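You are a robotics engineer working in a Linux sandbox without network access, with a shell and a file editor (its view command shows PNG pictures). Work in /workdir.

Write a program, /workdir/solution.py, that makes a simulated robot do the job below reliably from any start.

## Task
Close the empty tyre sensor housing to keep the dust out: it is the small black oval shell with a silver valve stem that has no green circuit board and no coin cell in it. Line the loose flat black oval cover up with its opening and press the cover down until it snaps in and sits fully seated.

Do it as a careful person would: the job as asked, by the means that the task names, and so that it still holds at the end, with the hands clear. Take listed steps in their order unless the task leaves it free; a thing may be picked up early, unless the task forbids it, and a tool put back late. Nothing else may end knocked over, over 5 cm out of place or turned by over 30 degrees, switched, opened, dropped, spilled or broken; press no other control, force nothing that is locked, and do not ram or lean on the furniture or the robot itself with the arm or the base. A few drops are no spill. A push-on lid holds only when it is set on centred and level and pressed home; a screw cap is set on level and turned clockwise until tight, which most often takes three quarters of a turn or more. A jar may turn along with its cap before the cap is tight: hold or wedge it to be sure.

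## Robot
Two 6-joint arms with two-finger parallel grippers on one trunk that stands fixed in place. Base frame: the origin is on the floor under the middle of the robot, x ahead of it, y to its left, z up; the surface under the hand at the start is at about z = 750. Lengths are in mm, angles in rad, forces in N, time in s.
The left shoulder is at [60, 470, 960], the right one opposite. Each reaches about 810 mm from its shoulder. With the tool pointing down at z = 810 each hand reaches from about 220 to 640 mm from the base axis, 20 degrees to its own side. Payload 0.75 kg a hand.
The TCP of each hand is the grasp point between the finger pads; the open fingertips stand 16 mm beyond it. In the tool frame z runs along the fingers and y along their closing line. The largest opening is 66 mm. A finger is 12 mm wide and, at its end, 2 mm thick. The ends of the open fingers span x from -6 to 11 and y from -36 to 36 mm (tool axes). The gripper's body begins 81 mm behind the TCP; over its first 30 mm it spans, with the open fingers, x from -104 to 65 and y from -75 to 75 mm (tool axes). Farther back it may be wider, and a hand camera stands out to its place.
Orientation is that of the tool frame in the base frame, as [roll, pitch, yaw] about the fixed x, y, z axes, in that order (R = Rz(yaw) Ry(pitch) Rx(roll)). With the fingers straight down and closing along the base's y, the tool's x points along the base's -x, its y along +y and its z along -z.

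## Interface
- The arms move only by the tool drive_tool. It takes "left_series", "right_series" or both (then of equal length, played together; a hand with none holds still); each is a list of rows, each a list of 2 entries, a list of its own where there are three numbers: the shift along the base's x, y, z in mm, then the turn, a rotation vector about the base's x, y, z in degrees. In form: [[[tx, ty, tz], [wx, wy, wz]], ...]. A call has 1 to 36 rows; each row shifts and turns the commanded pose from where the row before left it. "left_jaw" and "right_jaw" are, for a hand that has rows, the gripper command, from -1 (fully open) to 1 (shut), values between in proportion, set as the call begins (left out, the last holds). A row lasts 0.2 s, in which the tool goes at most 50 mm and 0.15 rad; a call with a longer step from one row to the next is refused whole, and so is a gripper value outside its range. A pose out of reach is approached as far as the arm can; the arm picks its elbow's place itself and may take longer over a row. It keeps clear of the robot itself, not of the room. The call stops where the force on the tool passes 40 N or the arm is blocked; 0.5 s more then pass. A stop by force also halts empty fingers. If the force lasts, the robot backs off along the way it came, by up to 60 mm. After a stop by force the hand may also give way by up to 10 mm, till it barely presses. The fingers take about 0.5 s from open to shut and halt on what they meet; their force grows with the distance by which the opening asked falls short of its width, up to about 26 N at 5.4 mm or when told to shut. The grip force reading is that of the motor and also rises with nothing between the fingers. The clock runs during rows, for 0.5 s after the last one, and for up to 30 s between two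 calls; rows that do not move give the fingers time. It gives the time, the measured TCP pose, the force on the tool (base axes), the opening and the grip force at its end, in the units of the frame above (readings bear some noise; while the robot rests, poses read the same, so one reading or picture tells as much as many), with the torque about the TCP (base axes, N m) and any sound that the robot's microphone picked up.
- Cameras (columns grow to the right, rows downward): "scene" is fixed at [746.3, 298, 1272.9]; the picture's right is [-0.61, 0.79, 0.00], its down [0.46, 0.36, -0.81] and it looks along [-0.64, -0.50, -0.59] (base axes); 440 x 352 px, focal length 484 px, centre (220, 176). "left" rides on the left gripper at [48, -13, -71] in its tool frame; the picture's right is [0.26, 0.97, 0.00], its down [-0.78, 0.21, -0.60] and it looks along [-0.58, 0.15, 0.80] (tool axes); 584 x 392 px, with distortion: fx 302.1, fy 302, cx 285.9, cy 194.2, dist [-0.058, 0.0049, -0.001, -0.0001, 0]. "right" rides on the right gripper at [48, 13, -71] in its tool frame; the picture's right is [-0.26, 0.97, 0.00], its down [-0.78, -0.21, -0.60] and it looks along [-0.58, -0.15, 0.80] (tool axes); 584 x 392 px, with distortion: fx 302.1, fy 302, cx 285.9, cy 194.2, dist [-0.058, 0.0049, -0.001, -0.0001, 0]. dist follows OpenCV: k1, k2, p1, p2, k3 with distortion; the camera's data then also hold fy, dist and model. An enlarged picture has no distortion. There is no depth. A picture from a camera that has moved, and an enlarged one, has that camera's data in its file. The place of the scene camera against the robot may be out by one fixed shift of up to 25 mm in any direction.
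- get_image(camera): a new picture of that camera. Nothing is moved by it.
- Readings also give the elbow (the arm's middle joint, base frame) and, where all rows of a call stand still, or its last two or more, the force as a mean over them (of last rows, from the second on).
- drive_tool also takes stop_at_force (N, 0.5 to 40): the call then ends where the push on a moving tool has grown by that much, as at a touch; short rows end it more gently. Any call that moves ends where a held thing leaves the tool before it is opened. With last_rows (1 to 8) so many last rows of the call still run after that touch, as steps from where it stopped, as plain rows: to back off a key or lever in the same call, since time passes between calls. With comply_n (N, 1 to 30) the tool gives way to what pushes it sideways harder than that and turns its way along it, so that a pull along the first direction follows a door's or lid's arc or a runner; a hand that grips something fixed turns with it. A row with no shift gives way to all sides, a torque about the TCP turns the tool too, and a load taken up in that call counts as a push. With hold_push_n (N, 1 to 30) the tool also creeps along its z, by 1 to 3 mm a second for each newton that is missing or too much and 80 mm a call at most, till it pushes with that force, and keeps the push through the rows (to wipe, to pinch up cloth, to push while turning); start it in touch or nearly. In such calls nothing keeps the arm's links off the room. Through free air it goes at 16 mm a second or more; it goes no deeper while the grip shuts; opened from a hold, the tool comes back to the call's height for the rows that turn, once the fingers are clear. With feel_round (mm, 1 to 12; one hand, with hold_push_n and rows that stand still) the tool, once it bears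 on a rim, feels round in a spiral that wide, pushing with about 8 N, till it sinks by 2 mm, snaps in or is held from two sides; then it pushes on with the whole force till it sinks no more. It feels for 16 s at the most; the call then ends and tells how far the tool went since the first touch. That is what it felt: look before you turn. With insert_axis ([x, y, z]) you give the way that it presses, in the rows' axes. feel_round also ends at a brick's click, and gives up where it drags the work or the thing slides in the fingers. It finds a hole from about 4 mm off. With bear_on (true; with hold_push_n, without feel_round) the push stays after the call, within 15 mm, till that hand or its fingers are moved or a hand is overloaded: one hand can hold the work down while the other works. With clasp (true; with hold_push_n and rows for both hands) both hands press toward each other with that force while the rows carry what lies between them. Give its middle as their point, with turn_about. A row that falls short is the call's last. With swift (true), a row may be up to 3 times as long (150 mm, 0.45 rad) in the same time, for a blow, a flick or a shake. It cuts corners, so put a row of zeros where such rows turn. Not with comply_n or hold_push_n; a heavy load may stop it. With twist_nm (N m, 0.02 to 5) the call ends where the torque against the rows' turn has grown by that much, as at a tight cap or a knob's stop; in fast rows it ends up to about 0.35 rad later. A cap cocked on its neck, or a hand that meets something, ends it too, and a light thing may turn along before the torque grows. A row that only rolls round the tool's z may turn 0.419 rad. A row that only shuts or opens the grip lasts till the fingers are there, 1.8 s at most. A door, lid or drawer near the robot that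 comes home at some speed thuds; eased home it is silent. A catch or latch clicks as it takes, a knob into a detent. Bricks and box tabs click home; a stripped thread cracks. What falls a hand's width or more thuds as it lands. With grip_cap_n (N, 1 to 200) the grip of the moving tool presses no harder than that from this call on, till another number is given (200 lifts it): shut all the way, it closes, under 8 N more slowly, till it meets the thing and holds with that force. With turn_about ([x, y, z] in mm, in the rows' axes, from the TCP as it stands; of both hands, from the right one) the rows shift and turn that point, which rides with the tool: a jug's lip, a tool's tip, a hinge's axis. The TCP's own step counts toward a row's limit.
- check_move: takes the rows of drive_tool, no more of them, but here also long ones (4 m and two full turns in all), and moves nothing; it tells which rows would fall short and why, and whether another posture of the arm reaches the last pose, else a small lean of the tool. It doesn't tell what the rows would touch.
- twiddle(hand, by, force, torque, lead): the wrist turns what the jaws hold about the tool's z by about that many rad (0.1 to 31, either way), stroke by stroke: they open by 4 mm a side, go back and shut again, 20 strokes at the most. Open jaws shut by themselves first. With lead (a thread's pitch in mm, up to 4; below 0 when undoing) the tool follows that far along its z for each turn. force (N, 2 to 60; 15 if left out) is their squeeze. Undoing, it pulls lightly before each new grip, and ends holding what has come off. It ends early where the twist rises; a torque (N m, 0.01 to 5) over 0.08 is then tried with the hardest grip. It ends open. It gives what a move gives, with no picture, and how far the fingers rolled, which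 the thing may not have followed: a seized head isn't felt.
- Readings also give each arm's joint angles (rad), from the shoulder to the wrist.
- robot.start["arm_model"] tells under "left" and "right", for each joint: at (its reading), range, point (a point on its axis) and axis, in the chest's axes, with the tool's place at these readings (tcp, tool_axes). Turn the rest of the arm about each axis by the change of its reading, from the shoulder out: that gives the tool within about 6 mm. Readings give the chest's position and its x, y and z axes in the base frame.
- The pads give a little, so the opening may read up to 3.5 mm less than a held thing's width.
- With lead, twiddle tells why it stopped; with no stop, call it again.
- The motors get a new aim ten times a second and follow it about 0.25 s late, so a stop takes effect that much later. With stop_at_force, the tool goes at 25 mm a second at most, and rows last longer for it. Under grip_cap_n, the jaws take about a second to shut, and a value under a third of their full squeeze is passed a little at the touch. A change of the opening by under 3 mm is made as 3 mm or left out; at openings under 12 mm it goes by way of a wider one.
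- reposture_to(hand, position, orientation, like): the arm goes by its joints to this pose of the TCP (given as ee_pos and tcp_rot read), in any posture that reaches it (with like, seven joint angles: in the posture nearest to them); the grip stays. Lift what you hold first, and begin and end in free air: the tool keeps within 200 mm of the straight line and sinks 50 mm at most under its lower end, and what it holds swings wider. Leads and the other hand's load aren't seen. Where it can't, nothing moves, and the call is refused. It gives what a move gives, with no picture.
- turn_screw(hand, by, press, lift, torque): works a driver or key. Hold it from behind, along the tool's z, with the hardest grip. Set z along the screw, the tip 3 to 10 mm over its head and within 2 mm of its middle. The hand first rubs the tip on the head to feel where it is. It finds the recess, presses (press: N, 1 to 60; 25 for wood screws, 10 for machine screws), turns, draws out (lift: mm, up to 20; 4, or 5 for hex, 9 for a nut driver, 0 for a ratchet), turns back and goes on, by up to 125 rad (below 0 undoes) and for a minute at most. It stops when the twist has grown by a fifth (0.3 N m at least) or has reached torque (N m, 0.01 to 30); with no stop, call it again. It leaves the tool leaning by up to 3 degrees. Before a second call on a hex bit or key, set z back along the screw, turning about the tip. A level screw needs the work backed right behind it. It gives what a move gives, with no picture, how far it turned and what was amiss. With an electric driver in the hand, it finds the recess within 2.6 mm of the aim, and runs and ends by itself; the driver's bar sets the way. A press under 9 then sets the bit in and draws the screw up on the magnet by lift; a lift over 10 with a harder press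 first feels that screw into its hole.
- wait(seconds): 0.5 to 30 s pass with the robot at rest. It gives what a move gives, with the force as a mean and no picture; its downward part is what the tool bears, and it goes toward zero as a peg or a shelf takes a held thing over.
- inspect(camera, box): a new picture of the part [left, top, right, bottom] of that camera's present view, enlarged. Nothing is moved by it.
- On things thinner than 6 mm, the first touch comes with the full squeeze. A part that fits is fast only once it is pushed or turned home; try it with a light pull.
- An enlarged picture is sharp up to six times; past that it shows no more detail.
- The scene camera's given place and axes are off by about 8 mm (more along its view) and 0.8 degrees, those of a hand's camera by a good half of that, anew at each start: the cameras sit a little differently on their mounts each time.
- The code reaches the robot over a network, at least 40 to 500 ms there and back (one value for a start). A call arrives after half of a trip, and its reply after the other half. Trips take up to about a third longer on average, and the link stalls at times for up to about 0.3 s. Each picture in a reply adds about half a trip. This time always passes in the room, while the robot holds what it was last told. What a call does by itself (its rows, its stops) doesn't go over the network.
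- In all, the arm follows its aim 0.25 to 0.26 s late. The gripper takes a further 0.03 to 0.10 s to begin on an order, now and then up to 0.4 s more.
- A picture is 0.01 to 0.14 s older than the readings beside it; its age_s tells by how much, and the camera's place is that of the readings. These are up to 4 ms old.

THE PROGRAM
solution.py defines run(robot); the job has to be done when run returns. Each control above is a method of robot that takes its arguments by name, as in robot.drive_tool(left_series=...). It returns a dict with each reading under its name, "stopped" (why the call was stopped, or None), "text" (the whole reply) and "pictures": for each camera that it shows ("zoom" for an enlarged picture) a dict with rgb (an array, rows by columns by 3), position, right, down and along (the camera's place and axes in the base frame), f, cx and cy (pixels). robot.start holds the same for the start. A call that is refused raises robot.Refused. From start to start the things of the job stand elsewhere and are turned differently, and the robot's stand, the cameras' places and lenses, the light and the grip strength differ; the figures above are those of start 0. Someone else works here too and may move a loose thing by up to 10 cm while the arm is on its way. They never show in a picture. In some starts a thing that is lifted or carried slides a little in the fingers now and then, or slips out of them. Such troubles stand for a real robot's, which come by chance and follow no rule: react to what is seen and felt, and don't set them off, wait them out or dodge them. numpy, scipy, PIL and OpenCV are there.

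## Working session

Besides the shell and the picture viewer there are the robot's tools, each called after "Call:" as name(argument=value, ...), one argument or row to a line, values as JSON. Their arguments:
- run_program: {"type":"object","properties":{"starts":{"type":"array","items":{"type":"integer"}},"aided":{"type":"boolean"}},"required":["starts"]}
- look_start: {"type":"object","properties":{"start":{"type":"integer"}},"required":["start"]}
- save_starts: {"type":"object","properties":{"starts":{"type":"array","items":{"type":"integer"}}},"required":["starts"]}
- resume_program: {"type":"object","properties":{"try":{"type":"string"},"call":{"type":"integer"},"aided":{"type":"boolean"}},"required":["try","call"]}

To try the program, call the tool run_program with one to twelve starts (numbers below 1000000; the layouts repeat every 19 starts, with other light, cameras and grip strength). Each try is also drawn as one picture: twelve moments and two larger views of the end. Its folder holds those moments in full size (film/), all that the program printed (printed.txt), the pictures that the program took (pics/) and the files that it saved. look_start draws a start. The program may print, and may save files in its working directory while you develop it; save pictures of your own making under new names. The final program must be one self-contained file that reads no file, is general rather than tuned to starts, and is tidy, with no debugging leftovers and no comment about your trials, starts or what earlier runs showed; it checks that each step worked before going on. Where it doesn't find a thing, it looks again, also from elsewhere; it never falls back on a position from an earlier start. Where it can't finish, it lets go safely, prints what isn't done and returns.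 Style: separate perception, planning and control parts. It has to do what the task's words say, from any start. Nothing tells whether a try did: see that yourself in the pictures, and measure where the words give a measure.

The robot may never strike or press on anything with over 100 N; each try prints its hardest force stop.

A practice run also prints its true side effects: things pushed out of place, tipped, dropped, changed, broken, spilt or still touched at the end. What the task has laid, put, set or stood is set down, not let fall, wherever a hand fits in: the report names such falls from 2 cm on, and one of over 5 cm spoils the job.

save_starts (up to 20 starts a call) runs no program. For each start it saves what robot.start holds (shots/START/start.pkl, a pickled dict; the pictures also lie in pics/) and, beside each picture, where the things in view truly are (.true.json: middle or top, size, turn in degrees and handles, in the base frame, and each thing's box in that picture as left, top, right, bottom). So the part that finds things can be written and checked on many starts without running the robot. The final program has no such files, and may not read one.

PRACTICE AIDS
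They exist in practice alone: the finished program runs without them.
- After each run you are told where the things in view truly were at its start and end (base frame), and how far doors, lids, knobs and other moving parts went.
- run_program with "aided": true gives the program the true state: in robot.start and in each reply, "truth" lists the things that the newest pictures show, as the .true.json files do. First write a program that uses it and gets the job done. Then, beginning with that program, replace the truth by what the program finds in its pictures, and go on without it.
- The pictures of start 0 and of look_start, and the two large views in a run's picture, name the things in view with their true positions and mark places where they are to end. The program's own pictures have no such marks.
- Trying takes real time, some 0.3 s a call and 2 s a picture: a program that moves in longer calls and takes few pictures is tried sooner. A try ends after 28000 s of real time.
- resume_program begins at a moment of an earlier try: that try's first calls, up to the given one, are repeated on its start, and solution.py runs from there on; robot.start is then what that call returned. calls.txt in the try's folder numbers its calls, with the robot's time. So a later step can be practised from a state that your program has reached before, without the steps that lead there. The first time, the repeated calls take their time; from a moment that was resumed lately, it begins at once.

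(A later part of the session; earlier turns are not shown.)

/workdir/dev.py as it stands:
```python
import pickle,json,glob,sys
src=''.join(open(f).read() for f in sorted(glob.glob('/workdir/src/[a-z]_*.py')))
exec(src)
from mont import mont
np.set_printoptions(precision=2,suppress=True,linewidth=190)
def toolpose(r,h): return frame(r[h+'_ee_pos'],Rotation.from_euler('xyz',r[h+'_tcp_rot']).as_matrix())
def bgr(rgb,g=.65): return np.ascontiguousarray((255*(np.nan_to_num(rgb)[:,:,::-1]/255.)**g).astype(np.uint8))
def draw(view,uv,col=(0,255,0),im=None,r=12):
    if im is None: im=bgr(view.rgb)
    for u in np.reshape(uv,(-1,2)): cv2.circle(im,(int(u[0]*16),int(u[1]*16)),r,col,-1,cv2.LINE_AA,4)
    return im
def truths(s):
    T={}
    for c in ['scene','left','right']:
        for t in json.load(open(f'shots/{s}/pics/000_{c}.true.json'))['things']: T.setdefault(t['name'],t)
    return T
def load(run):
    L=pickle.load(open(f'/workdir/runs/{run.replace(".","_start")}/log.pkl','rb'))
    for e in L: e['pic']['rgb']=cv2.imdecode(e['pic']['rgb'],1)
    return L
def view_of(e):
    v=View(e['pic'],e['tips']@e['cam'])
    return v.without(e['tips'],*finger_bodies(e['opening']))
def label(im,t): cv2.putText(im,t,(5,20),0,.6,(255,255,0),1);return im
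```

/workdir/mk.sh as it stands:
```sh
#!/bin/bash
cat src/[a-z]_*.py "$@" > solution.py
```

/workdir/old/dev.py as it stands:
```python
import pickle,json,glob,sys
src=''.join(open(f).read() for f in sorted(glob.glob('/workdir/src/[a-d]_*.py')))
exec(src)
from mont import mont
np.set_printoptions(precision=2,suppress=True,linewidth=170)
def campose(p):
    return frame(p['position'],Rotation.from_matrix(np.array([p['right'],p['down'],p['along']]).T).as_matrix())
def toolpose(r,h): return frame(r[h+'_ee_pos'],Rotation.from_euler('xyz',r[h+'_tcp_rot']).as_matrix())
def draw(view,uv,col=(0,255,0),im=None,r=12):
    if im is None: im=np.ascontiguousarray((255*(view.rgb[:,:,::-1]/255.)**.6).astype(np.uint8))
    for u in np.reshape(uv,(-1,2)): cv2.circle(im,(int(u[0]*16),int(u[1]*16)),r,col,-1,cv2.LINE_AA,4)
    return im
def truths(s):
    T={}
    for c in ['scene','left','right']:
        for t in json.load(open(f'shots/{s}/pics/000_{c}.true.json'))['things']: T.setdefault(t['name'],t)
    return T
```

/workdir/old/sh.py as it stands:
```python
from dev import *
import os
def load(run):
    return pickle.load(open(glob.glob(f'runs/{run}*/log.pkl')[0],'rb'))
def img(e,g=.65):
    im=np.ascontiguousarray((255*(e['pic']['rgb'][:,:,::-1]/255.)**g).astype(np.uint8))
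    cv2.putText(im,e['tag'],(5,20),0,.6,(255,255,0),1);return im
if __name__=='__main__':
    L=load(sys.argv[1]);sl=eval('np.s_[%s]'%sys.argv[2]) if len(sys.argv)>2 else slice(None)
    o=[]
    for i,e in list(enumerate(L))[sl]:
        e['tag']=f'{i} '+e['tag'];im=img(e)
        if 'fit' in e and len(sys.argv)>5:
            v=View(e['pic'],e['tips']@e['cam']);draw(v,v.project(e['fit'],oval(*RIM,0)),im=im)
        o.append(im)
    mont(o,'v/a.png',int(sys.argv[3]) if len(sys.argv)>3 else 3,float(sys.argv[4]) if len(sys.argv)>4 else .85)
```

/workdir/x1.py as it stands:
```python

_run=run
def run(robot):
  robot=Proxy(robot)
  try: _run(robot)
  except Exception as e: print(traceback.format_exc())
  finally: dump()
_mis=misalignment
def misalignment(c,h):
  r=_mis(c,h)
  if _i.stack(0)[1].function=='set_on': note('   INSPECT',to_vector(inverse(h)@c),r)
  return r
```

Call:
run_program(
  starts=[300,301,302,303,304,305,306,307,308,309,310,311],
)

```text
start 300: the program ran to its end; ended at 141 s after 111 calls; force stops 0; side effects: none; picture: runs/063_start300/film.png
truly, at the start (base frame, mm): empty sensor housing middle [512.0, -93.0, 763.0], turned -15.0 degrees; sensor cover middle [400.0, 100.0, 751.0], turned -90.0 degrees; spares box lid middle [620.0, 176.0, 898.0], turned to -0.0 degrees (shut 0.0, open 150.0); spares box middle [622.0, 185.0, 825.0], turned -21.0 degrees; valve nut middle [518.0, -81.0, 764.0], turned to 0.0 degrees (shut 0.0, open 720.0); thread spool middle [664.0, 168.0, 774.0], turned -90.0 degrees; zip bag flap middle [626.0, -56.0, 752.0], turned to -0.0 degrees (shut 0.0, open 120.0); old coin cell middle [600.0, -156.0, 753.0], turned -77.0 degrees; sensor board middle [606.0, -180.0, 753.0], turned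 -77.0 degrees; zip bag middle [637.0, -70.0, 753.0], turned -90.0 degrees; old coin cell middle [696.0, -13.0, 755.0], turned -83.0 degrees; new coin cell middle [649.0, -84.0, 753.0], turned 28.0 degrees; open tyre sensor middle [716.0, -23.0, 763.0], turned -83.0 degrees; sensor board middle [699.0, -38.0, 755.0], turned -83.0 degrees; valve nut middle [730.0, -27.0, 765.0], turned to 0.0 degrees (shut 0.0, open 720.0); zip bag flap middle [666.0, -157.0, 752.0], turned to -0.0 degrees (shut 0.0, open 120.0)
truly, at the end (base frame, mm): empty sensor housing middle [514.0, -91.0, 763.0], turned -15.0 degrees; bare sensor board middle [522.0, -547.0, 753.0], turned -95.0 degrees; tester button middle [550.0, -593.0, 774.0], slid to -0.0 (shut 0.0, open 2.0); sponge middle [565.0, 570.0, 766.0]; sensor cover middle [509.0, -109.0, 761.0], turned 165.0 degrees; spares box lid middle [620.0, 176.0, 898.0], turned to -0.0 degrees (shut 0.0, open 150.0); marker pen middle [490.0, 680.0, 759.0], turned -15.0 degrees; spares box middle [622.0, 185.0, 825.0], turned -21.0 degrees; valve nut middle [520.0, -79.0, 764.0], turned to 0.0 degrees (shut 0.0, open 720.0)
truly, parts that move: spares box lid turns from 0 (shut) to 150 (open) degrees: -0 at the start, -0 to -0 on the way, -0 at the end; valve nut turns from 0 (shut) to 720 (open) degrees: 0 at the start, 0 to 0 on the way, 0 at the end; zip bag flap turns from 0 (shut) to 120 (open) degrees: -0 at the start, -0 to -0 on the way, -0 at the end; valve nut turns from 0 (shut) to 720 (open) degrees: 0 at the start, 0 to 0 on the way, 0 at the end; zip bag flap turns from 0 (shut) to 120 (open) degrees: -0 at the start, -0 to -0 on the way, -0 at the end; valve nut turns from 0 (shut) to 720 (open) degrees: 0 at the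 start, 0 to 0 on the way, 0 at the end; lamp switch slides from 0 (shut) to 12 (open) mm: 12 at the start, 12 to 12 on the way, 12 at the end; tester button slides from 0 (shut) to 2 (open) mm: -0 at the start, -0 to -0 on the way, -0 at the end

start 301: the program ran to its end; ended at 124 s after 108 calls; force stops 0; side effects: none; picture: runs/063_start301/film.png
truly, at the start (base frame, mm): empty sensor housing middle [370.0, -152.0, 763.0], turned -121.0 degrees; valve nut middle [380.0, -161.0, 764.0], turned to 0.0 degrees (shut 0.0, open 720.0); old coin cell middle [600.0, -206.0, 753.0], turned -77.0 degrees; sensor board middle [606.0, -230.0, 753.0], turned -77.0 degrees; sensor cover middle [400.0, 50.0, 751.0], turned -90.0 degrees; zip bag flap middle [626.0, -106.0, 752.0], turned to -0.0 degrees (shut 0.0, open 120.0); zip bag middle [637.0, -120.0, 753.0], turned -90.0 degrees; new coin cell middle [649.0, -134.0, 753.0], turned 28.0 degrees; spares box lid middle [620.0, 126.0, 898.0], turned to -0.0 degrees (shut 0.0, open 150.0); zip bag flap middle [666.0, -207.0, 752.0], turned to -0.0 degrees (shut 0.0, open 120.0); zip bag middle [675.0, -221.0, 753.0], turned -90.0 degrees; new coin cell middle [684.0, -187.0, 755.0], turned -65.0 degrees; new coin cell middle [688.0, -234.0, 753.0], turned -132.0 degrees; zip bag middle [699.0, -173.0, 755.0], turned -90.0 degrees; zip bag flap middle [710.0, -161.0, 755.0], turned to -0.0 degrees (shut 0.0, open 120.0); spares box middle [622.0, 135.0, 825.0], turned -21.0 degrees
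truly, at the end (base frame, mm): empty sensor housing middle [371.0, -151.0, 763.0], turned -122.0 degrees; lamp switch middle [283.0, 536.0, 786.0], slid to 12.0 (shut 0.0, open 12.0); nail brush middle [490.0, 380.0, 767.0], turned -115.0 degrees; valve nut middle [380.0, -161.0, 764.0], turned to 0.0 degrees (shut 0.0, open 720.0); sensor cover middle [354.0, -141.0, 761.0], turned -121.0 degrees; sponge middle [565.0, 520.0, 766.0]; marker pen middle [490.0, 630.0, 759.0], turned -15.0 degrees; bare sensor board middle [522.0, -597.0, 753.0], turned -95.0 degrees; sensor board middle [606.0, -230.0, 753.0], turned -77.0 degrees; old coin cell middle [600.0, -206.0, 753.0], turned -77.0 degrees
truly, parts that move: valve nut turns from 0 (shut) to 720 (open) degrees: 0 at the start, 0 to 0 on the way, 0 at the end; zip bag flap turns from 0 (shut) to 120 (open) degrees: -0 at the start, -0 to -0 on the way, -0 at the end; spares box lid turns from 0 (shut) to 150 (open) degrees: -0 at the start, -0 to -0 on the way, -0 at the end; zip bag flap turns from 0 (shut) to 120 (open) degrees: -0 at the start, -0 to -0 on the way, -0 at the end; zip bag flap turns from 0 (shut) to 120 (open) degrees: -0 at the start, -0 to -0 on the way, -0 at the end; lamp switch slides from 0 (shut) to 12 (open) mm: 12 at the start, 12 to 12 on the way, 12 at the end; tester button slides from 0 (shut) to 2 (open) mm: -0 at the start, -0 to -0 on the way, -0 at the end; zip bag flap turns from 0 (shut) to 120 (open) degrees: -0 at the start, -0 to -0 on the way, -0 at the end

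start 302: the program ran to its end; ended at 139 s after 121 calls; force stops 0; side effects: none; picture: runs/063_start302/film.png
truly, at the start (base frame, mm): empty sensor housing middle [452.0, -104.0, 763.0], turned 148.0 degrees; sensor cover middle [450.0, 100.0, 751.0], turned -90.0 degrees; spares box lid middle [670.0, 176.0, 898.0], turned to -0.0 degrees (shut 0.0, open 150.0); valve nut middle [442.0, -114.0, 764.0], turned to 0.0 degrees (shut 0.0, open 720.0); spares box middle [672.0, 184.0, 825.0], turned -21.0 degrees; nail brush middle [540.0, 430.0, 767.0], turned -115.0 degrees; zip bag flap middle [676.0, -56.0, 752.0], turned to -0.0 degrees (shut 0.0, open 120.0); old coin cell middle [650.0, -156.0, 753.0], turned -77.0 degrees; sensor board middle [656.0, -181.0, 753.0], turned -77.0 degrees; zip bag middle [687.0, -70.0, 753.0], turned -90.0 degrees
truly, at the end (base frame, mm): empty sensor housing middle [452.0, -104.0, 763.0], turned 148.0 degrees; valve nut middle [442.0, -113.0, 764.0], turned to 0.0 degrees (shut 0.0, open 720.0); sensor cover middle [462.0, -88.0, 761.0], turned 148.0 degrees; bare sensor board middle [572.0, -547.0, 753.0], turned -95.0 degrees; tester button middle [600.0, -593.0, 774.0], slid to -0.0 (shut 0.0, open 2.0)
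truly, parts that move: spares box lid turns from 0 (shut) to 150 (open) degrees: -0 at the start, -0 to -0 on the way, -0 at the end; valve nut turns from 0 (shut) to 720 (open) degrees: 0 at the start, 0 to 0 on the way, 0 at the end; zip bag flap turns from 0 (shut) to 120 (open) degrees: -0 at the start, -0 to -0 on the way, -0 at the end; lamp switch slides from 0 (shut) to 12 (open) mm: 12 at the start, 12 to 12 on the way, 12 at the end; zip bag flap turns from 0 (shut) to 120 (open) degrees: -0 at the start, -0 to -0 on the way, -0 at the end; zip bag flap turns from 0 (shut) to 120 (open) degrees: -0 at the start, -0 to -0 on the way, -0 at the end; valve nut turns from 0 (shut) to 720 (open) degrees: 0 at the start, 0 to 0 on the way, 0 at the end; valve nut turns from 0 (shut) to 720 (open) degrees: 0 at the start, 0 to 0 on the way, 0 at the end

start 303: the program ran to its end; ended at 134 s after 110 calls; force stops 0; side effects: none; picture: runs/063_start303/film.png
truly, at the start (base frame, mm): empty sensor housing middle [397.0, -160.0, 763.0], turned -141.0 degrees; sensor cover middle [400.0, 100.0, 751.0], turned -90.0 degrees; spares box lid middle [620.0, 176.0, 898.0], turned to -0.0 degrees (shut 0.0, open 150.0); valve nut middle [403.0, -172.0, 764.0], turned to 0.0 degrees (shut 0.0, open 720.0); spares box middle [622.0, 184.0, 825.0], turned -21.0 degrees; nail brush middle [490.0, 430.0, 767.0], turned -115.0 degrees; old coin cell middle [600.0, -156.0, 753.0], turned -77.0 degrees; sensor board middle [606.0, -181.0, 753.0], turned -77.0 degrees; zip bag flap middle [626.0, -56.0, 752.0], turned to -0.0 degrees (shut 0.0, open 120.0); zip bag middle [637.0, -70.0, 753.0], turned -90.0 degrees; old coin cell middle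 [696.0, -13.0, 755.0], turned -83.0 degrees; new coin cell middle [649.0, -85.0, 753.0], turned 28.0 degrees; open tyre sensor middle [716.0, -24.0, 763.0], turned -83.0 degrees; sensor board middle [699.0, -38.0, 755.0], turned -83.0 degrees; zip bag flap middle [666.0, -157.0, 752.0], turned to -0.0 degrees (shut 0.0, open 120.0); zip bag middle [675.0, -171.0, 753.0], turned -90.0 degrees
truly, at the end (base frame, mm): empty sensor housing middle [397.0, -160.0, 763.0], turned -141.0 degrees; nail brush middle [490.0, 430.0, 767.0], turned -115.0 degrees; valve nut middle [402.0, -172.0, 764.0], turned to 0.0 degrees (shut 0.0, open 720.0); sensor cover middle [385.0, -145.0, 761.0], turned -141.0 degrees; bare sensor board middle [522.0, -547.0, 753.0], turned -95.0 degrees; tester button middle [550.0, -593.0, 774.0], slid to -0.0 (shut 0.0, open 2.0); sponge middle [565.0, 570.0, 766.0]; spares box lid middle [620.0, 176.0, 898.0], turned to -0.0 degrees (shut 0.0, open 150.0); marker pen middle [490.0, 680.0, 759.0], turned -15.0 degrees; spares box middle [622.0, 184.0, 825.0], turned -21.0 degrees; cell tester middle [600.0, -585.0, 764.0], turned -90.0 degrees
truly, parts that move: spares box lid turns from 0 (shut) to 150 (open) degrees: -0 at the start, -0 to -0 on the way, -0 at the end; valve nut turns from 0 (shut) to 720 (open) degrees: 0 at the start, 0 to 0 on the way, 0 at the end; zip bag flap turns from 0 (shut) to 120 (open) degrees: -0 at the start, -0 to -0 on the way, -0 at the end; zip bag flap turns from 0 (shut) to 120 (open) degrees: -0 at the start, -0 to -0 on the way, -0 at the end; lamp switch slides from 0 (shut) to 12 (open) mm: 12 at the start, 12 to 12 on the way, 12 at the end; tester button slides from 0 (shut) to 2 (open) mm: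 -0 at the start, -0 to -0 on the way, -0 at the end; valve nut turns from 0 (shut) to 720 (open) degrees: 0 at the start, 0 to 0 on the way, 0 at the end; valve nut turns from 0 (shut) to 720 (open) degrees: 0 at the start, 0 to 0 on the way, 0 at the end

start 304: the program ran to its end; ended at 163 s after 126 calls; force stops 0; side effects: none; picture: runs/063_start304/film.png
truly, at the start (base frame, mm): empty sensor housing middle [390.0, -135.0, 763.0], turned 67.0 degrees; sensor cover middle [450.0, 100.0, 751.0], turned -90.0 degrees; valve nut middle [380.0, -127.0, 764.0], turned to 0.0 degrees (shut 0.0, open 720.0); spares box lid middle [670.0, 176.0, 898.0], turned to -0.0 degrees (shut 0.0, open 150.0); spares box middle [672.0, 184.0, 825.0], turned -21.0 degrees; old coin cell middle [650.0, -156.0, 753.0], turned -77.0 degrees; sensor board middle [656.0, -181.0, 753.0], turned -77.0 degrees; zip bag flap middle [676.0, -56.0, 752.0], turned to -0.0 degrees (shut 0.0, open 120.0)
truly, at the end (base frame, mm): empty sensor housing middle [391.0, -134.0, 763.0], turned 67.0 degrees; lamp switch middle [333.0, 586.0, 786.0], slid to 12.0 (shut 0.0, open 12.0); valve nut middle [380.0, -126.0, 764.0], turned to 0.0 degrees (shut 0.0, open 720.0); sensor cover middle [408.0, -142.0, 761.0], turned -112.0 degrees; nail brush middle [540.0, 430.0, 767.0], turned -115.0 degrees; bare sensor board middle [572.0, -547.0, 753.0], turned -95.0 degrees; tester button middle [600.0, -593.0, 774.0], slid to -0.0 (shut 0.0, open 2.0)
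truly, parts that move: valve nut turns from 0 (shut) to 720 (open) degrees: 0 at the start, 0 to 0 on the way, 0 at the end; spares box lid turns from 0 (shut) to 150 (open) degrees: -0 at the start, -0 to -0 on the way, -0 at the end; zip bag flap turns from 0 (shut) to 120 (open) degrees: -0 at the start, -0 to -0 on the way, -0 at the end; lamp switch slides from 0 (shut) to 12 (open) mm: 12 at the start, 12 to 12 on the way, 12 at the end; tester button slides from 0 (shut) to 2 (open) mm: -0 at the start, -0 to -0 on the way, -0 at the end; zip bag flap turns from 0 (shut) to 120 (open) degrees: -0 at the start, -0 to -0 on the way, -0 at the end; zip bag flap turns from 0 (shut) to 120 (open) degrees: -0 at the start, -0 to -0 on the way, -0 at the end; zip bag flap turns from 0 (shut) to 120 (open) degrees: -0 at the start, -0 to -0 on the way, -0 at the end

start 305: the program ran to its end; ended at 200 s after 142 calls; force stops 0; side effects: none; picture: runs/063_start305/film.png
truly, at the start (base frame, mm): empty sensor housing middle [283.0, -98.0, 763.0], turned 52.0 degrees; sensor cover middle [400.0, 150.0, 751.0], turned -90.0 degrees; spares box lid middle [620.0, 226.0, 898.0], turned to -0.0 degrees (shut 0.0, open 150.0); spares box middle [622.0, 234.0, 825.0], turned -21.0 degrees; valve nut middle [275.0, -88.0, 764.0], turned to 0.0 degrees (shut 0.0, open 720.0); thread spool middle [664.0, 218.0, 774.0], turned -90.0 degrees; zip bag flap middle [626.0, -6.0, 752.0], turned to -0.0 degrees (shut 0.0, open 120.0); zip bag middle [637.0, -20.0, 753.0], turned -90.0 degrees; new coin cell middle [649.0, -35.0, 753.0], turned 28.0 degrees; nail brush middle [490.0, 480.0, 767.0], turned -115.0 degrees; old coin cell middle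 [696.0, 37.0, 755.0], turned -83.0 degrees; old coin cell middle [600.0, -106.0, 753.0], turned -77.0 degrees; sensor board middle [699.0, 12.0, 755.0], turned -83.0 degrees; open tyre sensor middle [716.0, 26.0, 763.0], turned -83.0 degrees; valve nut middle [730.0, 22.0, 765.0], turned to 0.0 degrees (shut 0.0, open 720.0); sensor board middle [606.0, -131.0, 753.0], turned -77.0 degrees
truly, at the end (base frame, mm): empty sensor housing middle [283.0, -98.0, 763.0], turned 52.0 degrees; nail brush middle [490.0, 480.0, 767.0], turned -115.0 degrees; sensor cover middle [298.0, -109.0, 761.0], turned -128.0 degrees; valve nut middle [275.0, -87.0, 764.0], turned to 0.0 degrees (shut 0.0, open 720.0); bare sensor board middle [522.0, -497.0, 753.0], turned -95.0 degrees; tester button middle [550.0, -543.0, 774.0], slid to -0.0 (shut 0.0, open 2.0); spares box lid middle [620.0, 226.0, 898.0], turned to -0.0 degrees (shut 0.0, open 150.0); spares box middle [622.0, 234.0, 825.0], turned -21.0 degrees; cell tester middle [600.0, -535.0, 764.0], turned -90.0 degrees; sponge middle [565.0, 620.0, 766.0]
truly, parts that move: spares box lid turns from 0 (shut) to 150 (open) degrees: -0 at the start, -0 to -0 on the way, -0 at the end; valve nut turns from 0 (shut) to 720 (open) degrees: 0 at the start, 0 to 0 on the way, 0 at the end; zip bag flap turns from 0 (shut) to 120 (open) degrees: -0 at the start, -0 to -0 on the way, -0 at the end; valve nut turns from 0 (shut) to 720 (open) degrees: 0 at the start, 0 to 0 on the way, 0 at the end; valve nut turns from 0 (shut) to 720 (open) degrees: 0 at the start, 0 to 0 on the way, 0 at the end; lamp switch slides from 0 (shut) to 12 (open) mm: 12 at the start, 12 to 12 on the way, 12 at the end; tester button slides from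 0 (shut) to 2 (open) mm: -0 at the start, -0 to -0 on the way, -0 at the end; zip bag flap turns from 0 (shut) to 120 (open) degrees: -0 at the start, -0 to -0 on the way, -0 at the end
Setback: the left arm stopped in row 4 (left hand): the held thing left the tool; the commanded pose is now the measured one.

start 306: the program ran to its end; ended at 156 s after 118 calls; force stops 0; side effects: none; picture: runs/063_start306/film.png
truly, at the start (base frame, mm): empty sensor housing middle [418.0, -16.0, 763.0], turned -87.0 degrees; valve nut middle [431.0, -19.0, 764.0], turned to 0.0 degrees (shut 0.0, open 720.0); sensor cover middle [400.0, 100.0, 751.0], turned -90.0 degrees; spares box lid middle [620.0, 176.0, 898.0], turned to -0.0 degrees (shut 0.0, open 150.0); old coin cell middle [600.0, -156.0, 753.0], turned -77.0 degrees; spares box middle [622.0, 184.0, 825.0], turned -21.0 degrees; zip bag flap middle [626.0, -56.0, 752.0], turned to -0.0 degrees (shut 0.0, open 120.0); sensor board middle [606.0, -181.0, 753.0], turned -77.0 degrees; zip bag middle [637.0, -70.0, 753.0], turned -90.0 degrees; new coin cell middle [649.0, -85.0, 753.0], turned 28.0 degrees; zip bag flap middle [666.0, -157.0, 752.0], turned to -0.0 degrees (shut 0.0, open 120.0); nail brush middle [490.0, 430.0, 767.0], turned -115.0 degrees; new coin cell middle [684.0, -137.0, 755.0], turned -66.0 degrees; thread spool middle [664.0, 168.0, 774.0], turned -90.0 degrees; zip bag middle [675.0, -171.0, 753.0], turned -90.0 degrees; zip bag middle [699.0, -123.0, 755.0], turned -90.0 degrees
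truly, at the end (base frame, mm): empty sensor housing middle [420.0, -13.0, 763.0], turned -87.0 degrees; nail brush middle [490.0, 430.0, 767.0], turned -115.0 degrees; bare sensor board middle [522.0, -547.0, 753.0], turned -95.0 degrees; sponge middle [565.0, 570.0, 766.0]; tester button middle [550.0, -593.0, 774.0], slid to -0.0 (shut 0.0, open 2.0); spares box lid middle [620.0, 176.0, 898.0], turned to -0.0 degrees (shut 0.0, open 150.0); marker pen middle [490.0, 680.0, 759.0], turned -15.0 degrees; sensor cover middle [401.0, -14.0, 761.0], turned -87.0 degrees; spares box middle [622.0, 184.0, 825.0], turned -21.0 degrees
truly, parts that move: valve nut turns from 0 (shut) to 720 (open) degrees: 0 at the start, 0 to 0 on the way, 0 at the end; spares box lid turns from 0 (shut) to 150 (open) degrees: -0 at the start, -0 to -0 on the way, -0 at the end; zip bag flap turns from 0 (shut) to 120 (open) degrees: -0 at the start, -0 to -0 on the way, -0 at the end; zip bag flap turns from 0 (shut) to 120 (open) degrees: -0 at the start, -0 to -0 on the way, -0 at the end; lamp switch slides from 0 (shut) to 12 (open) mm: 12 at the start, 12 to 12 on the way, 12 at the end; tester button slides from 0 (shut) to 2 (open) mm: -0 at the start, -0 to -0 on the way, -0 at the end; zip bag flap turns from 0 (shut) to 120 (open) degrees: -0 at the start, -0 to -0 on the way, -0 at the end; valve nut turns from 0 (shut) to 720 (open) degrees: 0 at the start, 0 to 0 on the way, 0 at the end

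start 307: the program ran to its end; ended at 122 s after 106 calls; force stops 0; side effects: none; picture: runs/063_start307/film.png
truly, at the start (base frame, mm): empty sensor housing middle [376.0, -116.0, 763.0], turned 152.0 degrees; valve nut middle [367.0, -126.0, 764.0], turned to 0.0 degrees (shut 0.0, open 720.0); old coin cell middle [600.0, -156.0, 753.0], turned -77.0 degrees; sensor board middle [606.0, -181.0, 753.0], turned -77.0 degrees; sensor cover middle [400.0, 100.0, 751.0], turned -90.0 degrees; spares box lid middle [620.0, 176.0, 898.0], turned to -0.0 degrees (shut 0.0, open 150.0); zip bag flap middle [626.0, -56.0, 752.0], turned to -0.0 degrees (shut 0.0, open 120.0); zip bag middle [637.0, -70.0, 753.0], turned -90.0 degrees; new coin cell middle [649.0, -85.0, 753.0], turned 28.0 degrees; zip bag flap middle [666.0, -157.0, 752.0], turned to -0.0 degrees (shut 0.0, open 120.0); zip bag middle [675.0, -171.0, 753.0], turned -90.0 degrees; new coin cell middle [684.0, -137.0, 755.0], turned -66.0 degrees; new coin cell middle [688.0, -184.0, 753.0], turned -132.0 degrees; zip bag middle [699.0, -123.0, 755.0], turned -90.0 degrees; spares box middle [622.0, 184.0, 825.0], turned -21.0 degrees; zip bag flap middle [710.0, -111.0, 755.0], turned to -0.0 degrees (shut 0.0, open 120.0)
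truly, at the end (base frame, mm): empty sensor housing middle [377.0, -115.0, 763.0], turned 153.0 degrees; nail brush middle [490.0, 430.0, 767.0], turned -115.0 degrees; valve nut middle [368.0, -125.0, 764.0], turned to 0.0 degrees (shut 0.0, open 720.0); bare sensor board middle [522.0, -547.0, 753.0], turned -95.0 degrees; sensor cover middle [386.0, -98.0, 761.0], turned 153.0 degrees; tester button middle [550.0, -593.0, 774.0], slid to -0.0 (shut 0.0, open 2.0); sponge middle [565.0, 570.0, 766.0]; spares box lid middle [620.0, 176.0, 898.0], turned to -0.0 degrees (shut 0.0, open 150.0); cell tester middle [600.0, -585.0, 764.0], turned -90.0 degrees; spares box middle [622.0, 184.0, 825.0], turned -21.0 degrees
truly, parts that move: valve nut turns from 0 (shut) to 720 (open) degrees: 0 at the start, 0 to 0 on the way, 0 at the end; spares box lid turns from 0 (shut) to 150 (open) degrees: -0 at the start, -0 to -0 on the way, -0 at the end; zip bag flap turns from 0 (shut) to 120 (open) degrees: -0 at the start, -0 to -0 on the way, -0 at the end; zip bag flap turns from 0 (shut) to 120 (open) degrees: -0 at the start, -0 to -0 on the way, -0 at the end; zip bag flap turns from 0 (shut) to 120 (open) degrees: -0 at the start, -0 to -0 on the way, -0 at the end; lamp switch slides from 0 (shut) to 12 (open) mm: 12 at the start, 12 to 12 on the way, 12 at the end; tester button slides from 0 (shut) to 2 (open) mm: -0 at the start, -0 to -0 on the way, -0 at the end; valve nut turns from 0 (shut) to 720 (open) degrees: 0 at the start, 0 to 0 on the way, 0 at the end

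start 308: the program ran to its end; ended at 119 s after 103 calls; force stops 0; side effects: none; picture: runs/063_start308/film.png
truly, at the start (base frame, mm): empty sensor housing middle [381.0, -95.0, 763.0], turned -102.0 degrees; valve nut middle [393.0, -101.0, 764.0], turned to 0.0 degrees (shut 0.0, open 720.0); sensor cover middle [400.0, 100.0, 751.0], turned -90.0 degrees; spares box lid middle [620.0, 176.0, 898.0], turned to -0.0 degrees (shut 0.0, open 150.0); spares box middle [622.0, 184.0, 825.0], turned -21.0 degrees; old coin cell middle [600.0, -156.0, 753.0], turned -77.0 degrees; sensor board middle [606.0, -181.0, 753.0], turned -77.0 degrees; thread spool middle [664.0, 168.0, 774.0], turned -90.0 degrees; zip bag flap middle [626.0, -56.0, 752.0], turned to -0.0 degrees (shut 0.0, open 120.0); nail brush middle [490.0, 430.0, 767.0], turned -115.0 degrees; zip bag middle [637.0, -70.0, 753.0], turned -90.0 degrees; new coin cell middle [649.0, -85.0, 753.0], turned 28.0 degrees; zip bag flap middle [666.0, -157.0, 752.0], turned to -0.0 degrees (shut 0.0, open 120.0)
truly, at the end (base frame, mm): empty sensor housing middle [382.0, -93.0, 763.0], turned -102.0 degrees; nail brush middle [490.0, 430.0, 767.0], turned -115.0 degrees; sensor cover middle [363.0, -89.0, 761.0], turned -102.0 degrees; valve nut middle [394.0, -99.0, 764.0], turned to 0.0 degrees (shut 0.0, open 720.0); bare sensor board middle [522.0, -547.0, 753.0], turned -95.0 degrees; sponge middle [565.0, 570.0, 766.0]; spares box lid middle [620.0, 176.0, 898.0], turned to -0.0 degrees (shut 0.0, open 150.0); marker pen middle [490.0, 680.0, 759.0], turned -15.0 degrees; spares box middle [622.0, 184.0, 825.0], turned -21.0 degrees
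truly, parts that move: valve nut turns from 0 (shut) to 720 (open) degrees: 0 at the start, 0 to 0 on the way, 0 at the end; spares box lid turns from 0 (shut) to 150 (open) degrees: -0 at the start, -0 to -0 on the way, -0 at the end; zip bag flap turns from 0 (shut) to 120 (open) degrees: -0 at the start, -0 to -0 on the way, -0 at the end; zip bag flap turns from 0 (shut) to 120 (open) degrees: -0 at the start, -0 to -0 on the way, -0 at the end; lamp switch slides from 0 (shut) to 12 (open) mm: 12 at the start, 12 to 12 on the way, 12 at the end; tester button slides from 0 (shut) to 2 (open) mm: -0 at the start, -0 to -0 on the way, -0 at the end; valve nut turns from 0 (shut) to 720 (open) degrees: 0 at the start, 0 to 0 on the way, 0 at the end; zip bag flap turns from 0 (shut) to 120 (open) degrees: -0 at the start, -0 to -0 on the way, -0 at the end

start 309: the program ran to its end; ended at 261 s after 169 calls; force stops 0; side effects: none; picture: runs/063_start309/film.png
truly, at the start (base frame, mm): empty sensor housing middle [326.0, 21.0, 763.0], turned 22.0 degrees; valve nut middle [324.0, 34.0, 764.0], turned to 0.0 degrees (shut 0.0, open 720.0); sensor cover middle [450.0, 100.0, 751.0], turned -90.0 degrees; spares box lid middle [670.0, 176.0, 898.0], turned to -0.0 degrees (shut 0.0, open 150.0); nail brush middle [540.0, 430.0, 767.0], turned -115.0 degrees; spares box middle [672.0, 184.0, 825.0], turned -21.0 degrees; old coin cell middle [650.0, -156.0, 753.0], turned -77.0 degrees; lamp switch middle [333.0, 586.0, 786.0], slid to 12.0 (shut 0.0, open 12.0); sensor board middle [656.0, -181.0, 753.0], turned -77.0 degrees; zip bag flap middle [676.0, -56.0, 752.0], turned to -0.0 degrees (shut 0.0, open 120.0); zip bag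 middle [687.0, -70.0, 753.0], turned -90.0 degrees; new coin cell middle [699.0, -85.0, 753.0], turned 28.0 degrees; zip bag flap middle [716.0, -157.0, 752.0], turned to -0.0 degrees (shut 0.0, open 120.0)
truly, at the end (base frame, mm): empty sensor housing middle [326.0, 20.0, 763.0], turned 22.0 degrees; nail brush middle [540.0, 430.0, 767.0], turned -115.0 degrees; valve nut middle [324.0, 33.0, 764.0], turned to 0.0 degrees (shut 0.0, open 720.0); bare sensor board middle [572.0, -547.0, 753.0], turned -95.0 degrees; sensor cover middle [333.0, 2.0, 761.0], turned 21.0 degrees; tester button middle [600.0, -593.0, 774.0], slid to -0.0 (shut 0.0, open 2.0)
truly, parts that move: valve nut turns from 0 (shut) to 720 (open) degrees: 0 at the start, 0 to 0 on the way, 0 at the end; spares box lid turns from 0 (shut) to 150 (open) degrees: -0 at the start, -0 to -0 on the way, -0 at the end; lamp switch slides from 0 (shut) to 12 (open) mm: 12 at the start, 12 to 12 on the way, 12 at the end; zip bag flap turns from 0 (shut) to 120 (open) degrees: -0 at the start, -0 to -0 on the way, -0 at the end; zip bag flap turns from 0 (shut) to 120 (open) degrees: -0 at the start, -0 to -0 on the way, -0 at the end; zip bag flap turns from 0 (shut) to 120 (open) degrees: -0 at the start, -0 to -0 on the way, -0 at the end; tester button slides from 0 (shut) to 2 (open) mm: -0 at the start, -0 to -0 on the way, -0 at the end; valve nut turns from 0 (shut) to 720 (open) degrees: 0 at the start, 0 to 0 on the way, 0 at the end
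Setback: the housing is not where it was.
Setback: the housing is not where it was.

start 310: the program ran to its end; ended at 220 s after 177 calls; force stops 0; side effects: none; picture: runs/063_start310/film.png
truly, at the start (base frame, mm): empty sensor housing middle [364.0, -33.0, 763.0], turned 93.0 degrees; valve nut middle [351.0, -31.0, 764.0], turned to 0.0 degrees (shut 0.0, open 720.0); spares box lid middle [620.0, 226.0, 898.0], turned to -0.0 degrees (shut 0.0, open 150.0); sensor cover middle [400.0, 150.0, 751.0], turned -90.0 degrees; spares box middle [622.0, 234.0, 825.0], turned -21.0 degrees; old coin cell middle [600.0, -106.0, 753.0], turned -77.0 degrees; sensor board middle [606.0, -131.0, 753.0], turned -77.0 degrees; zip bag flap middle [626.0, -6.0, 752.0], turned to -0.0 degrees (shut 0.0, open 120.0); zip bag middle [637.0, -20.0, 753.0], turned -90.0 degrees; new coin cell middle [649.0, -35.0, 753.0], turned 28.0 degrees; nail brush middle [490.0, 480.0, 767.0], turned -115.0 degrees; thread spool middle [664.0, 218.0, 774.0], turned -90.0 degrees; zip bag flap middle [666.0, -107.0, 752.0], turned to -0.0 degrees (shut 0.0, open 120.0); new coin cell middle [684.0, -87.0, 755.0], turned -66.0 degrees; zip bag middle [675.0, -121.0, 753.0], turned -90.0 degrees; zip bag middle [699.0, -73.0, 755.0], turned -90.0 degrees
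truly, at the end (base frame, mm): empty sensor housing middle [368.0, -28.0, 763.0], turned 80.0 degrees; nail brush middle [490.0, 480.0, 767.0], turned -115.0 degrees; bare sensor board middle [522.0, -497.0, 753.0], turned -95.0 degrees; tester button middle [550.0, -543.0, 774.0], slid to -0.0 (shut 0.0, open 2.0); spares box lid middle [620.0, 226.0, 898.0], turned to -0.0 degrees (shut 0.0, open 150.0); new coin cell middle [511.0, -602.0, 753.0], turned -50.0 degrees; valve nut middle [356.0, -22.0, 764.0], turned to 0.0 degrees (shut 0.0, open 720.0); spares box middle [622.0, 234.0, 825.0], turned -21.0 degrees; sensor cover middle [387.0, -31.0, 761.0], turned -100.0 degrees; cell tester middle [600.0, -535.0, 764.0], turned -90.0 degrees; sponge middle [565.0, 620.0, 766.0]; reader switch middle [559.0, -630.0, 777.0], slid to 0.0 (shut 0.0, open 12.0)
truly, parts that move: valve nut turns from 0 (shut) to 720 (open) degrees: 0 at the start, 0 to 0 on the way, 0 at the end; spares box lid turns from 0 (shut) to 150 (open) degrees: -0 at the start, -0 to -0 on the way, -0 at the end; zip bag flap turns from 0 (shut) to 120 (open) degrees: -0 at the start, -0 to -0 on the way, -0 at the end; zip bag flap turns from 0 (shut) to 120 (open) degrees: -0 at the start, -0 to -0 on the way, -0 at the end; lamp switch slides from 0 (shut) to 12 (open) mm: 12 at the start, 12 to 12 on the way, 12 at the end; tester button slides from 0 (shut) to 2 (open) mm: -0 at the start, -0 to -0 on the way, -0 at the end; reader switch slides from 0 (shut) to 12 (open) mm: 0 at the start, 0 to 0 on the way, 0 at the end; zip bag flap turns from 0 (shut) to 120 (open) degrees: -0 at the start, -0 to -0 on the way, -0 at the end
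Setback: the cover lies too near the housing.

start 311: the program ran to its end; ended at 163 s after 141 calls; force stops 0; side effects: none; picture: runs/063_start311/film.png
truly, at the start (base frame, mm): empty sensor housing middle [482.0, -4.0, 763.0], turned 31.0 degrees; valve nut middle [478.0, 9.0, 764.0], turned to 0.0 degrees (shut 0.0, open 720.0); sensor cover middle [450.0, 100.0, 751.0], turned -90.0 degrees; spares box lid middle [670.0, 176.0, 898.0], turned to -0.0 degrees (shut 0.0, open 150.0); old coin cell middle [650.0, -156.0, 753.0], turned -77.0 degrees; spares box middle [672.0, 184.0, 825.0], turned -21.0 degrees; sensor board middle [656.0, -181.0, 753.0], turned -77.0 degrees; zip bag flap middle [676.0, -56.0, 752.0], turned to -0.0 degrees (shut 0.0, open 120.0); nail brush middle [540.0, 430.0, 767.0], turned -115.0 degrees; zip bag middle [687.0, -70.0, 753.0], turned -90.0 degrees; new coin cell middle [699.0, -85.0, 753.0], turned 28.0 degrees
truly, at the end (base frame, mm): empty sensor housing middle [482.0, 6.0, 763.0], turned 31.0 degrees; nail brush middle [540.0, 430.0, 767.0], turned -115.0 degrees; bare sensor board middle [572.0, -547.0, 753.0], turned -95.0 degrees; tester button middle [600.0, -593.0, 774.0], slid to -0.0 (shut 0.0, open 2.0)
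truly, parts that move: valve nut turns from 0 (shut) to 720 (open) degrees: 0 at the start, 0 to 0 on the way, 0 at the end; spares box lid turns from 0 (shut) to 150 (open) degrees: -0 at the start, -0 to -0 on the way, -0 at the end; zip bag flap turns from 0 (shut) to 120 (open) degrees: -0 at the start, -0 to -0 on the way, -0 at the end; lamp switch slides from 0 (shut) to 12 (open) mm: 12 at the start, 12 to 12 on the way, 12 at the end; tester button slides from 0 (shut) to 2 (open) mm: -0 at the start, -0 to -0 on the way, -0 at the end; zip bag flap turns from 0 (shut) to 120 (open) degrees: -0 at the start, -0 to -0 on the way, -0 at the end; zip bag flap turns from 0 (shut) to 120 (open) degrees: -0 at the start, -0 to -0 on the way, -0 at the end; zip bag flap turns from 0 (shut) to 120 (open) degrees: -0 at the start, -0 to -0 on the way, -0 at the end
```

```bash
cd /workdir && cat sh.py | head -30; ls runs/063_start309/pics | grep png | tr '\n' ' '; echo; ls runs/063_start311/pics | grep png | tail -5; ls runs/063_start310/pics | grep png | tr '\n' ' '
```

```text
from dev import *
L=load(sys.argv[1]);sl=eval('np.r_[%s]'%sys.argv[2]) if len(sys.argv)>2 and sys.argv[2]!=':' else range(len(L))
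o=[]
for i in sl:
    if i>=len(L): break
    e=L[i];im=label(bgr(e['pic']['rgb']),f"{i} {e['side'][0]} {e['tag']}");v=view_of(e)
    for part,pose in e.get('fits',[]):
        if part=='cover': draw(v,v.project(pose,outline_points(COVER.outline,50)[0]),im=im,r=16)
        else: draw(v,v.project(pose,SPECKS),im=im,r=14,col=(255,255,0))
    o.append(im)
mont(o,'v/a.png',int(sys.argv[3]) if len(sys.argv)>3 else 4,float(sys.argv[4]) if len(sys.argv)>4 else .7)
000_left.png 000_right.png 000_scene.png 003_left.png 007_right.png 010_left.png 011_zoom.png 012_zoom.png 014_zoom.png 017_zoom.png 019_zoom.png 021_zoom.png 031_zoom.png 035_zoom.png 046_zoom.png 050_zoom.png 052_zoom.png 053_zoom.png 072_left.png 073_zoom.png 074_zoom.png 076_zoom.png 079_zoom.png 081_zoom.png 083_zoom.png 091_zoom.png 094_zoom.png 103_zoom.png 107_zoom.png 109_zoom.png 110_zoom.png 127_left.png 128_zoom.png 129_zoom.png 131_zoom.png 134_zoom.png 136_zoom.png 138_zoom.png 143_zoom.png 146_zoom.png 159_zoom.png 162_zoom.png 164_zoom.png 166_zoom.png 168_zoom.png 170_zoom.png 174_zoom.png 176_zoom.png 180_zoom.png 
125_zoom.png
128_zoom.png
149_zoom.png
151_zoom.png
165_zoom.png
000_left.png 000_right.png 000_scene.png 003_left.png 007_right.png 009_left.png 010_zoom.png 011_zoom.png 012_zoom.png 013_zoom.png 014_zoom.png 019_right.png 020_zoom.png 021_zoom.png 023_zoom.png 027_zoom.png 030_zoom.png 032_zoom.png 037_zoom.png 040_zoom.png 049_zoom.png 065_zoom.png 068_zoom.png 073_right.png 074_zoom.png 075_zoom.png 077_zoom.png 080_zoom.png 082_zoom.png 085_zoom.png 113_right.png 114_zoom.png 115_zoom.png 117_zoom.png 119_zoom.png 122_zoom.png 124_zoom.png 129_zoom.png 133_zoom.png 141_zoom.png 144_zoom.png 146_zoom.png 147_zoom.png 150_zoom.png 152_zoom.png 163_zoom.png 166_zoom.png 186_zoom.png 189_zoom.png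 206_zoom.png 
```

```bash
cd /workdir && cat > mp.py <<'E'
import sys,cv2,numpy as np,glob
o=[]
for a in sys.argv[1:]:
    d,ns=a.split(':')
    r,s=d.split('.')
    for n in ns.split(','):
        fs=sorted(glob.glob(f'runs/{r}_start{s}/pics/*.png'))
        f=fs[int(n)] if n.startswith('-') else glob.glob(f'runs/{r}_start{s}/pics/{int(n):03d}_*.png')[0]
        im=cv2.imread(f);im=(255*(im/255.)**0.6).astype(np.uint8)
        k=min(420/im.shape[1],300/im.shape[0]);im=cv2.resize(im,None,fx=k,fy=k,interpolation=cv2.INTER_AREA)
        c=np.zeros((300,420,3),np.uint8);c[:im.shape[0],:im.shape[1]]=im[:300,:420]
        cv2.putText(c,s+' '+f.split('/')[-1],(4,14),0,.5,(0,255,255),1);o.append(c)
while len(o)%3:o.append(np.zeros_like(o[0]))
cv2.imwrite('v/a.png',np.vstack([np.hstack(o[i:i+3]) for i in range(0,len(o),3)]))
E
python3 mp.py 063.309:14,50,52,53,76,107,109,110,131,164,166 063.311:165
```

```text
(no output)
```

View /workdir/v/a.png

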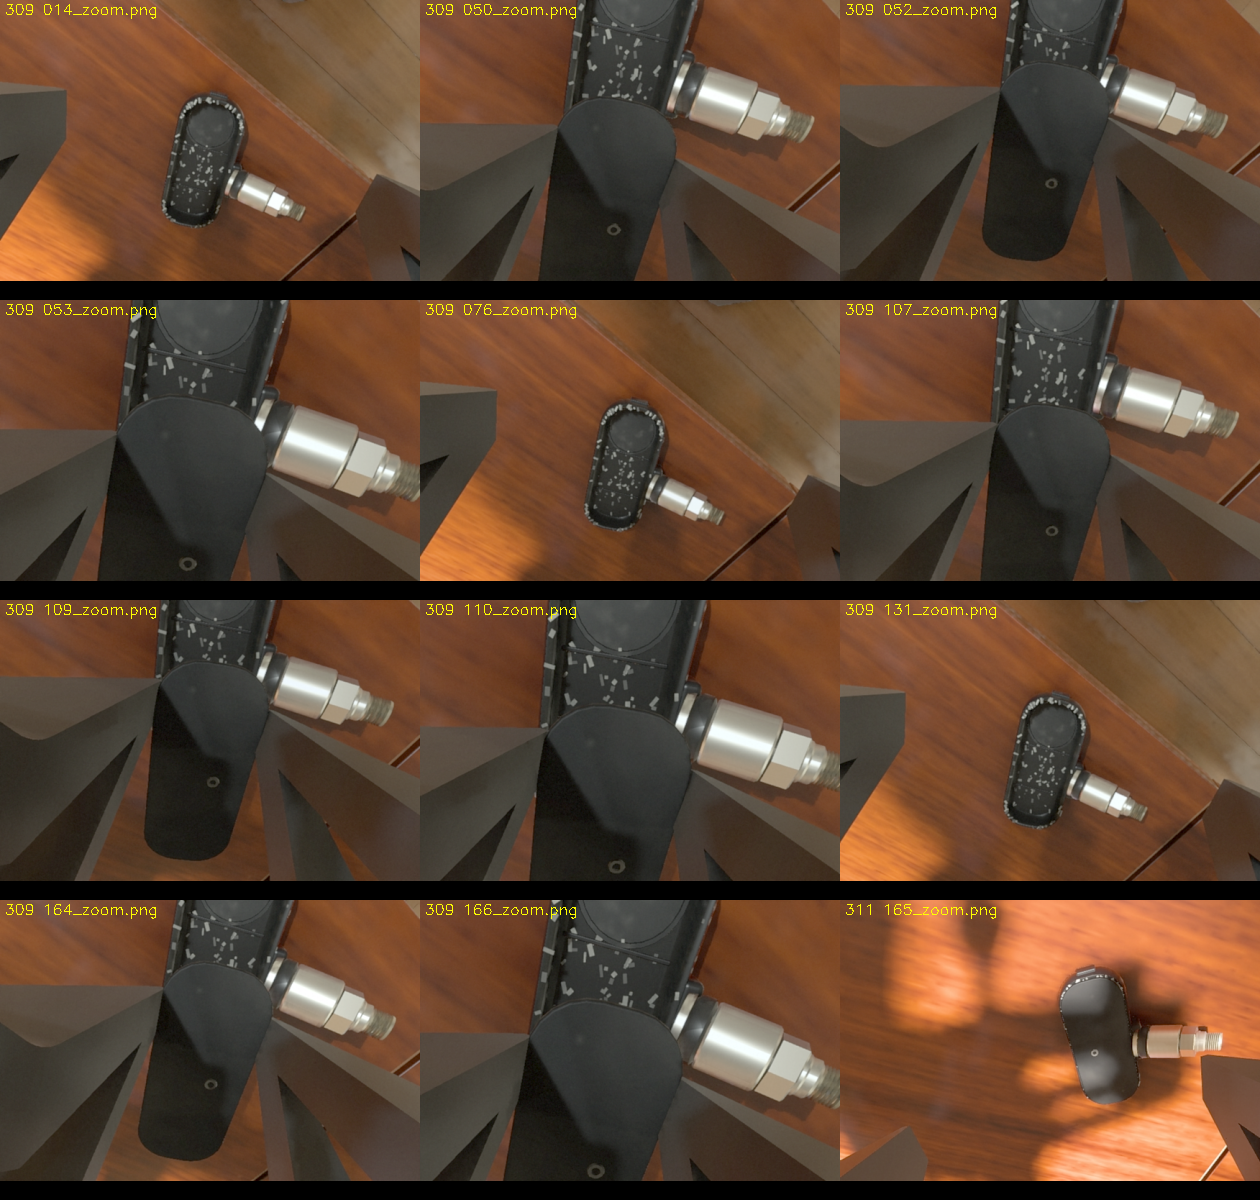

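```bash
cd /workdir && grep -h "line_up<.* hous [0-9]*/[0-9]* " runs/04[4-9]*/dbg.txt runs/05*/dbg.txt runs/06*/dbg.txt | python3 -c "
import sys,re
R=[]
for l in sys.stdin:
    m=re.search(r'hous (\d+)/(\d+) rel \[\s*(\S+)\s+(\S+)\s+(\S+)',l);R.append((int(m[1]),int(m[2]),float(m[3]),float(m[5])))
R.sort();print(len(R));print(R[:45])
"; ./mk.sh xlib.py x1.py
```

```text
253
[(7, 53, 16.43, -29.64), (29, 31, 5.41, -18.76), (31, 35, 12.09, -21.88), (31, 37, 7.19, -19.53), (33, 37, 9.79, -21.46), (33, 39, 10.45, -22.58), (34, 35, 9.98, -20.74), (34, 36, 11.12, -20.8), (34, 37, 10.6, -19.72), (34, 39, 11.81, -23.39), (35, 42, 11.15, -19.5), (36, 38, 7.89, -22.42), (36, 39, 11.56, -24.31), (37, 41, 9.63, -23.63), (37, 43, 16.64, -35.18), (37, 45, 15.86, -26.61), (37, 47, 12.73, -20.4), (38, 42, 9.87, -22.24), (38, 43, 7.07, -21.4), (38, 44, 13.79, -24.9), (38, 44, 18.52, -36.4), (38, 44, 18.88, -36.25), (38, 48, 6.9, -23.15), (39, 43, 18.27, -33.99), (39, 44, 8.82, -20.9), (40, 42, 5.96, -21.11), (40, 43, 10.57, -19.73), (40, 43, 14.58, -24.89), (40, 43, 15.65, -24.9), (40, 43, 16.43, -27.0), (40, 44, 10.1, -23.07), (40, 46, 16.82, -36.78), (41, 45, 9.21, -23.5), (41, 45, 16.37, -33.92), (41, 47, 14.01, -29.94), (41, 51, 8.67, -20.63), (42, 46, 10.49, -20.44), (42, 46, 12.05, -25.67), (42, 46, 14.91, -35.57), (42, 50, 13.65, -34.15), (42, 53, 6.32, -19.29), (43, 46, 7.12, -22.7), (43, 46, 14.38, -33.77), (43, 47, 9.76, -22.6), (43, 47, 9.93, -23.1)]
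```

Call:
run_program(
  starts=[309],
  aided=true,
)

```text
start 309: the program ran to its end; ended at 267 s after 173 calls; force stops 0; side effects: none; picture: runs/064_start309/film.png
truly, at the start (base frame, mm): empty sensor housing middle [326.0, 21.0, 763.0], turned 22.0 degrees; valve nut middle [324.0, 34.0, 764.0], turned to 0.0 degrees (shut 0.0, open 720.0); sensor cover middle [450.0, 100.0, 751.0], turned -90.0 degrees; spares box lid middle [670.0, 176.0, 898.0], turned to -0.0 degrees (shut 0.0, open 150.0); nail brush middle [540.0, 430.0, 767.0], turned -115.0 degrees; spares box middle [672.0, 184.0, 825.0], turned -21.0 degrees; old coin cell middle [650.0, -156.0, 753.0], turned -77.0 degrees; lamp switch middle [333.0, 586.0, 786.0], slid to 12.0 (shut 0.0, open 12.0); sensor board middle [656.0, -181.0, 753.0], turned -77.0 degrees; zip bag flap middle [676.0, -56.0, 752.0], turned to -0.0 degrees (shut 0.0, open 120.0); zip bag middle [687.0, -70.0, 753.0], turned -90.0 degrees; new coin cell middle [699.0, -85.0, 753.0], turned 28.0 degrees; zip bag flap middle [716.0, -157.0, 752.0], turned to -0.0 degrees (shut 0.0, open 120.0)
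truly, at the end (base frame, mm): empty sensor housing middle [327.0, 19.0, 763.0], turned 22.0 degrees; nail brush middle [540.0, 430.0, 767.0], turned -115.0 degrees; valve nut middle [325.0, 32.0, 764.0], turned to 0.0 degrees (shut 0.0, open 720.0); bare sensor board middle [572.0, -547.0, 753.0], turned -95.0 degrees; sensor cover middle [334.0, 2.0, 761.0], turned 22.0 degrees; tester button middle [600.0, -593.0, 774.0], slid to -0.0 (shut 0.0, open 2.0)
truly, parts that move: valve nut turns from 0 (shut) to 720 (open) degrees: 0 at the start, 0 to 0 on the way, 0 at the end; spares box lid turns from 0 (shut) to 150 (open) degrees: -0 at the start, -0 to -0 on the way, -0 at the end; lamp switch slides from 0 (shut) to 12 (open) mm: 12 at the start, 12 to 12 on the way, 12 at the end; zip bag flap turns from 0 (shut) to 120 (open) degrees: -0 at the start, -0 to -0 on the way, -0 at the end; zip bag flap turns from 0 (shut) to 120 (open) degrees: -0 at the start, -0 to -0 on the way, -0 at the end; zip bag flap turns from 0 (shut) to 120 (open) degrees: -0 at the start, -0 to -0 on the way, -0 at the end; tester button slides from 0 (shut) to 2 (open) mm: -0 at the start, -0 to -0 on the way, -0 at the end; valve nut turns from 0 (shut) to 720 (open) degrees: 0 at the start, 0 to 0 on the way, 0 at the end
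Setback: the housing is not where it was.
Setback: the housing is not where it was.
```

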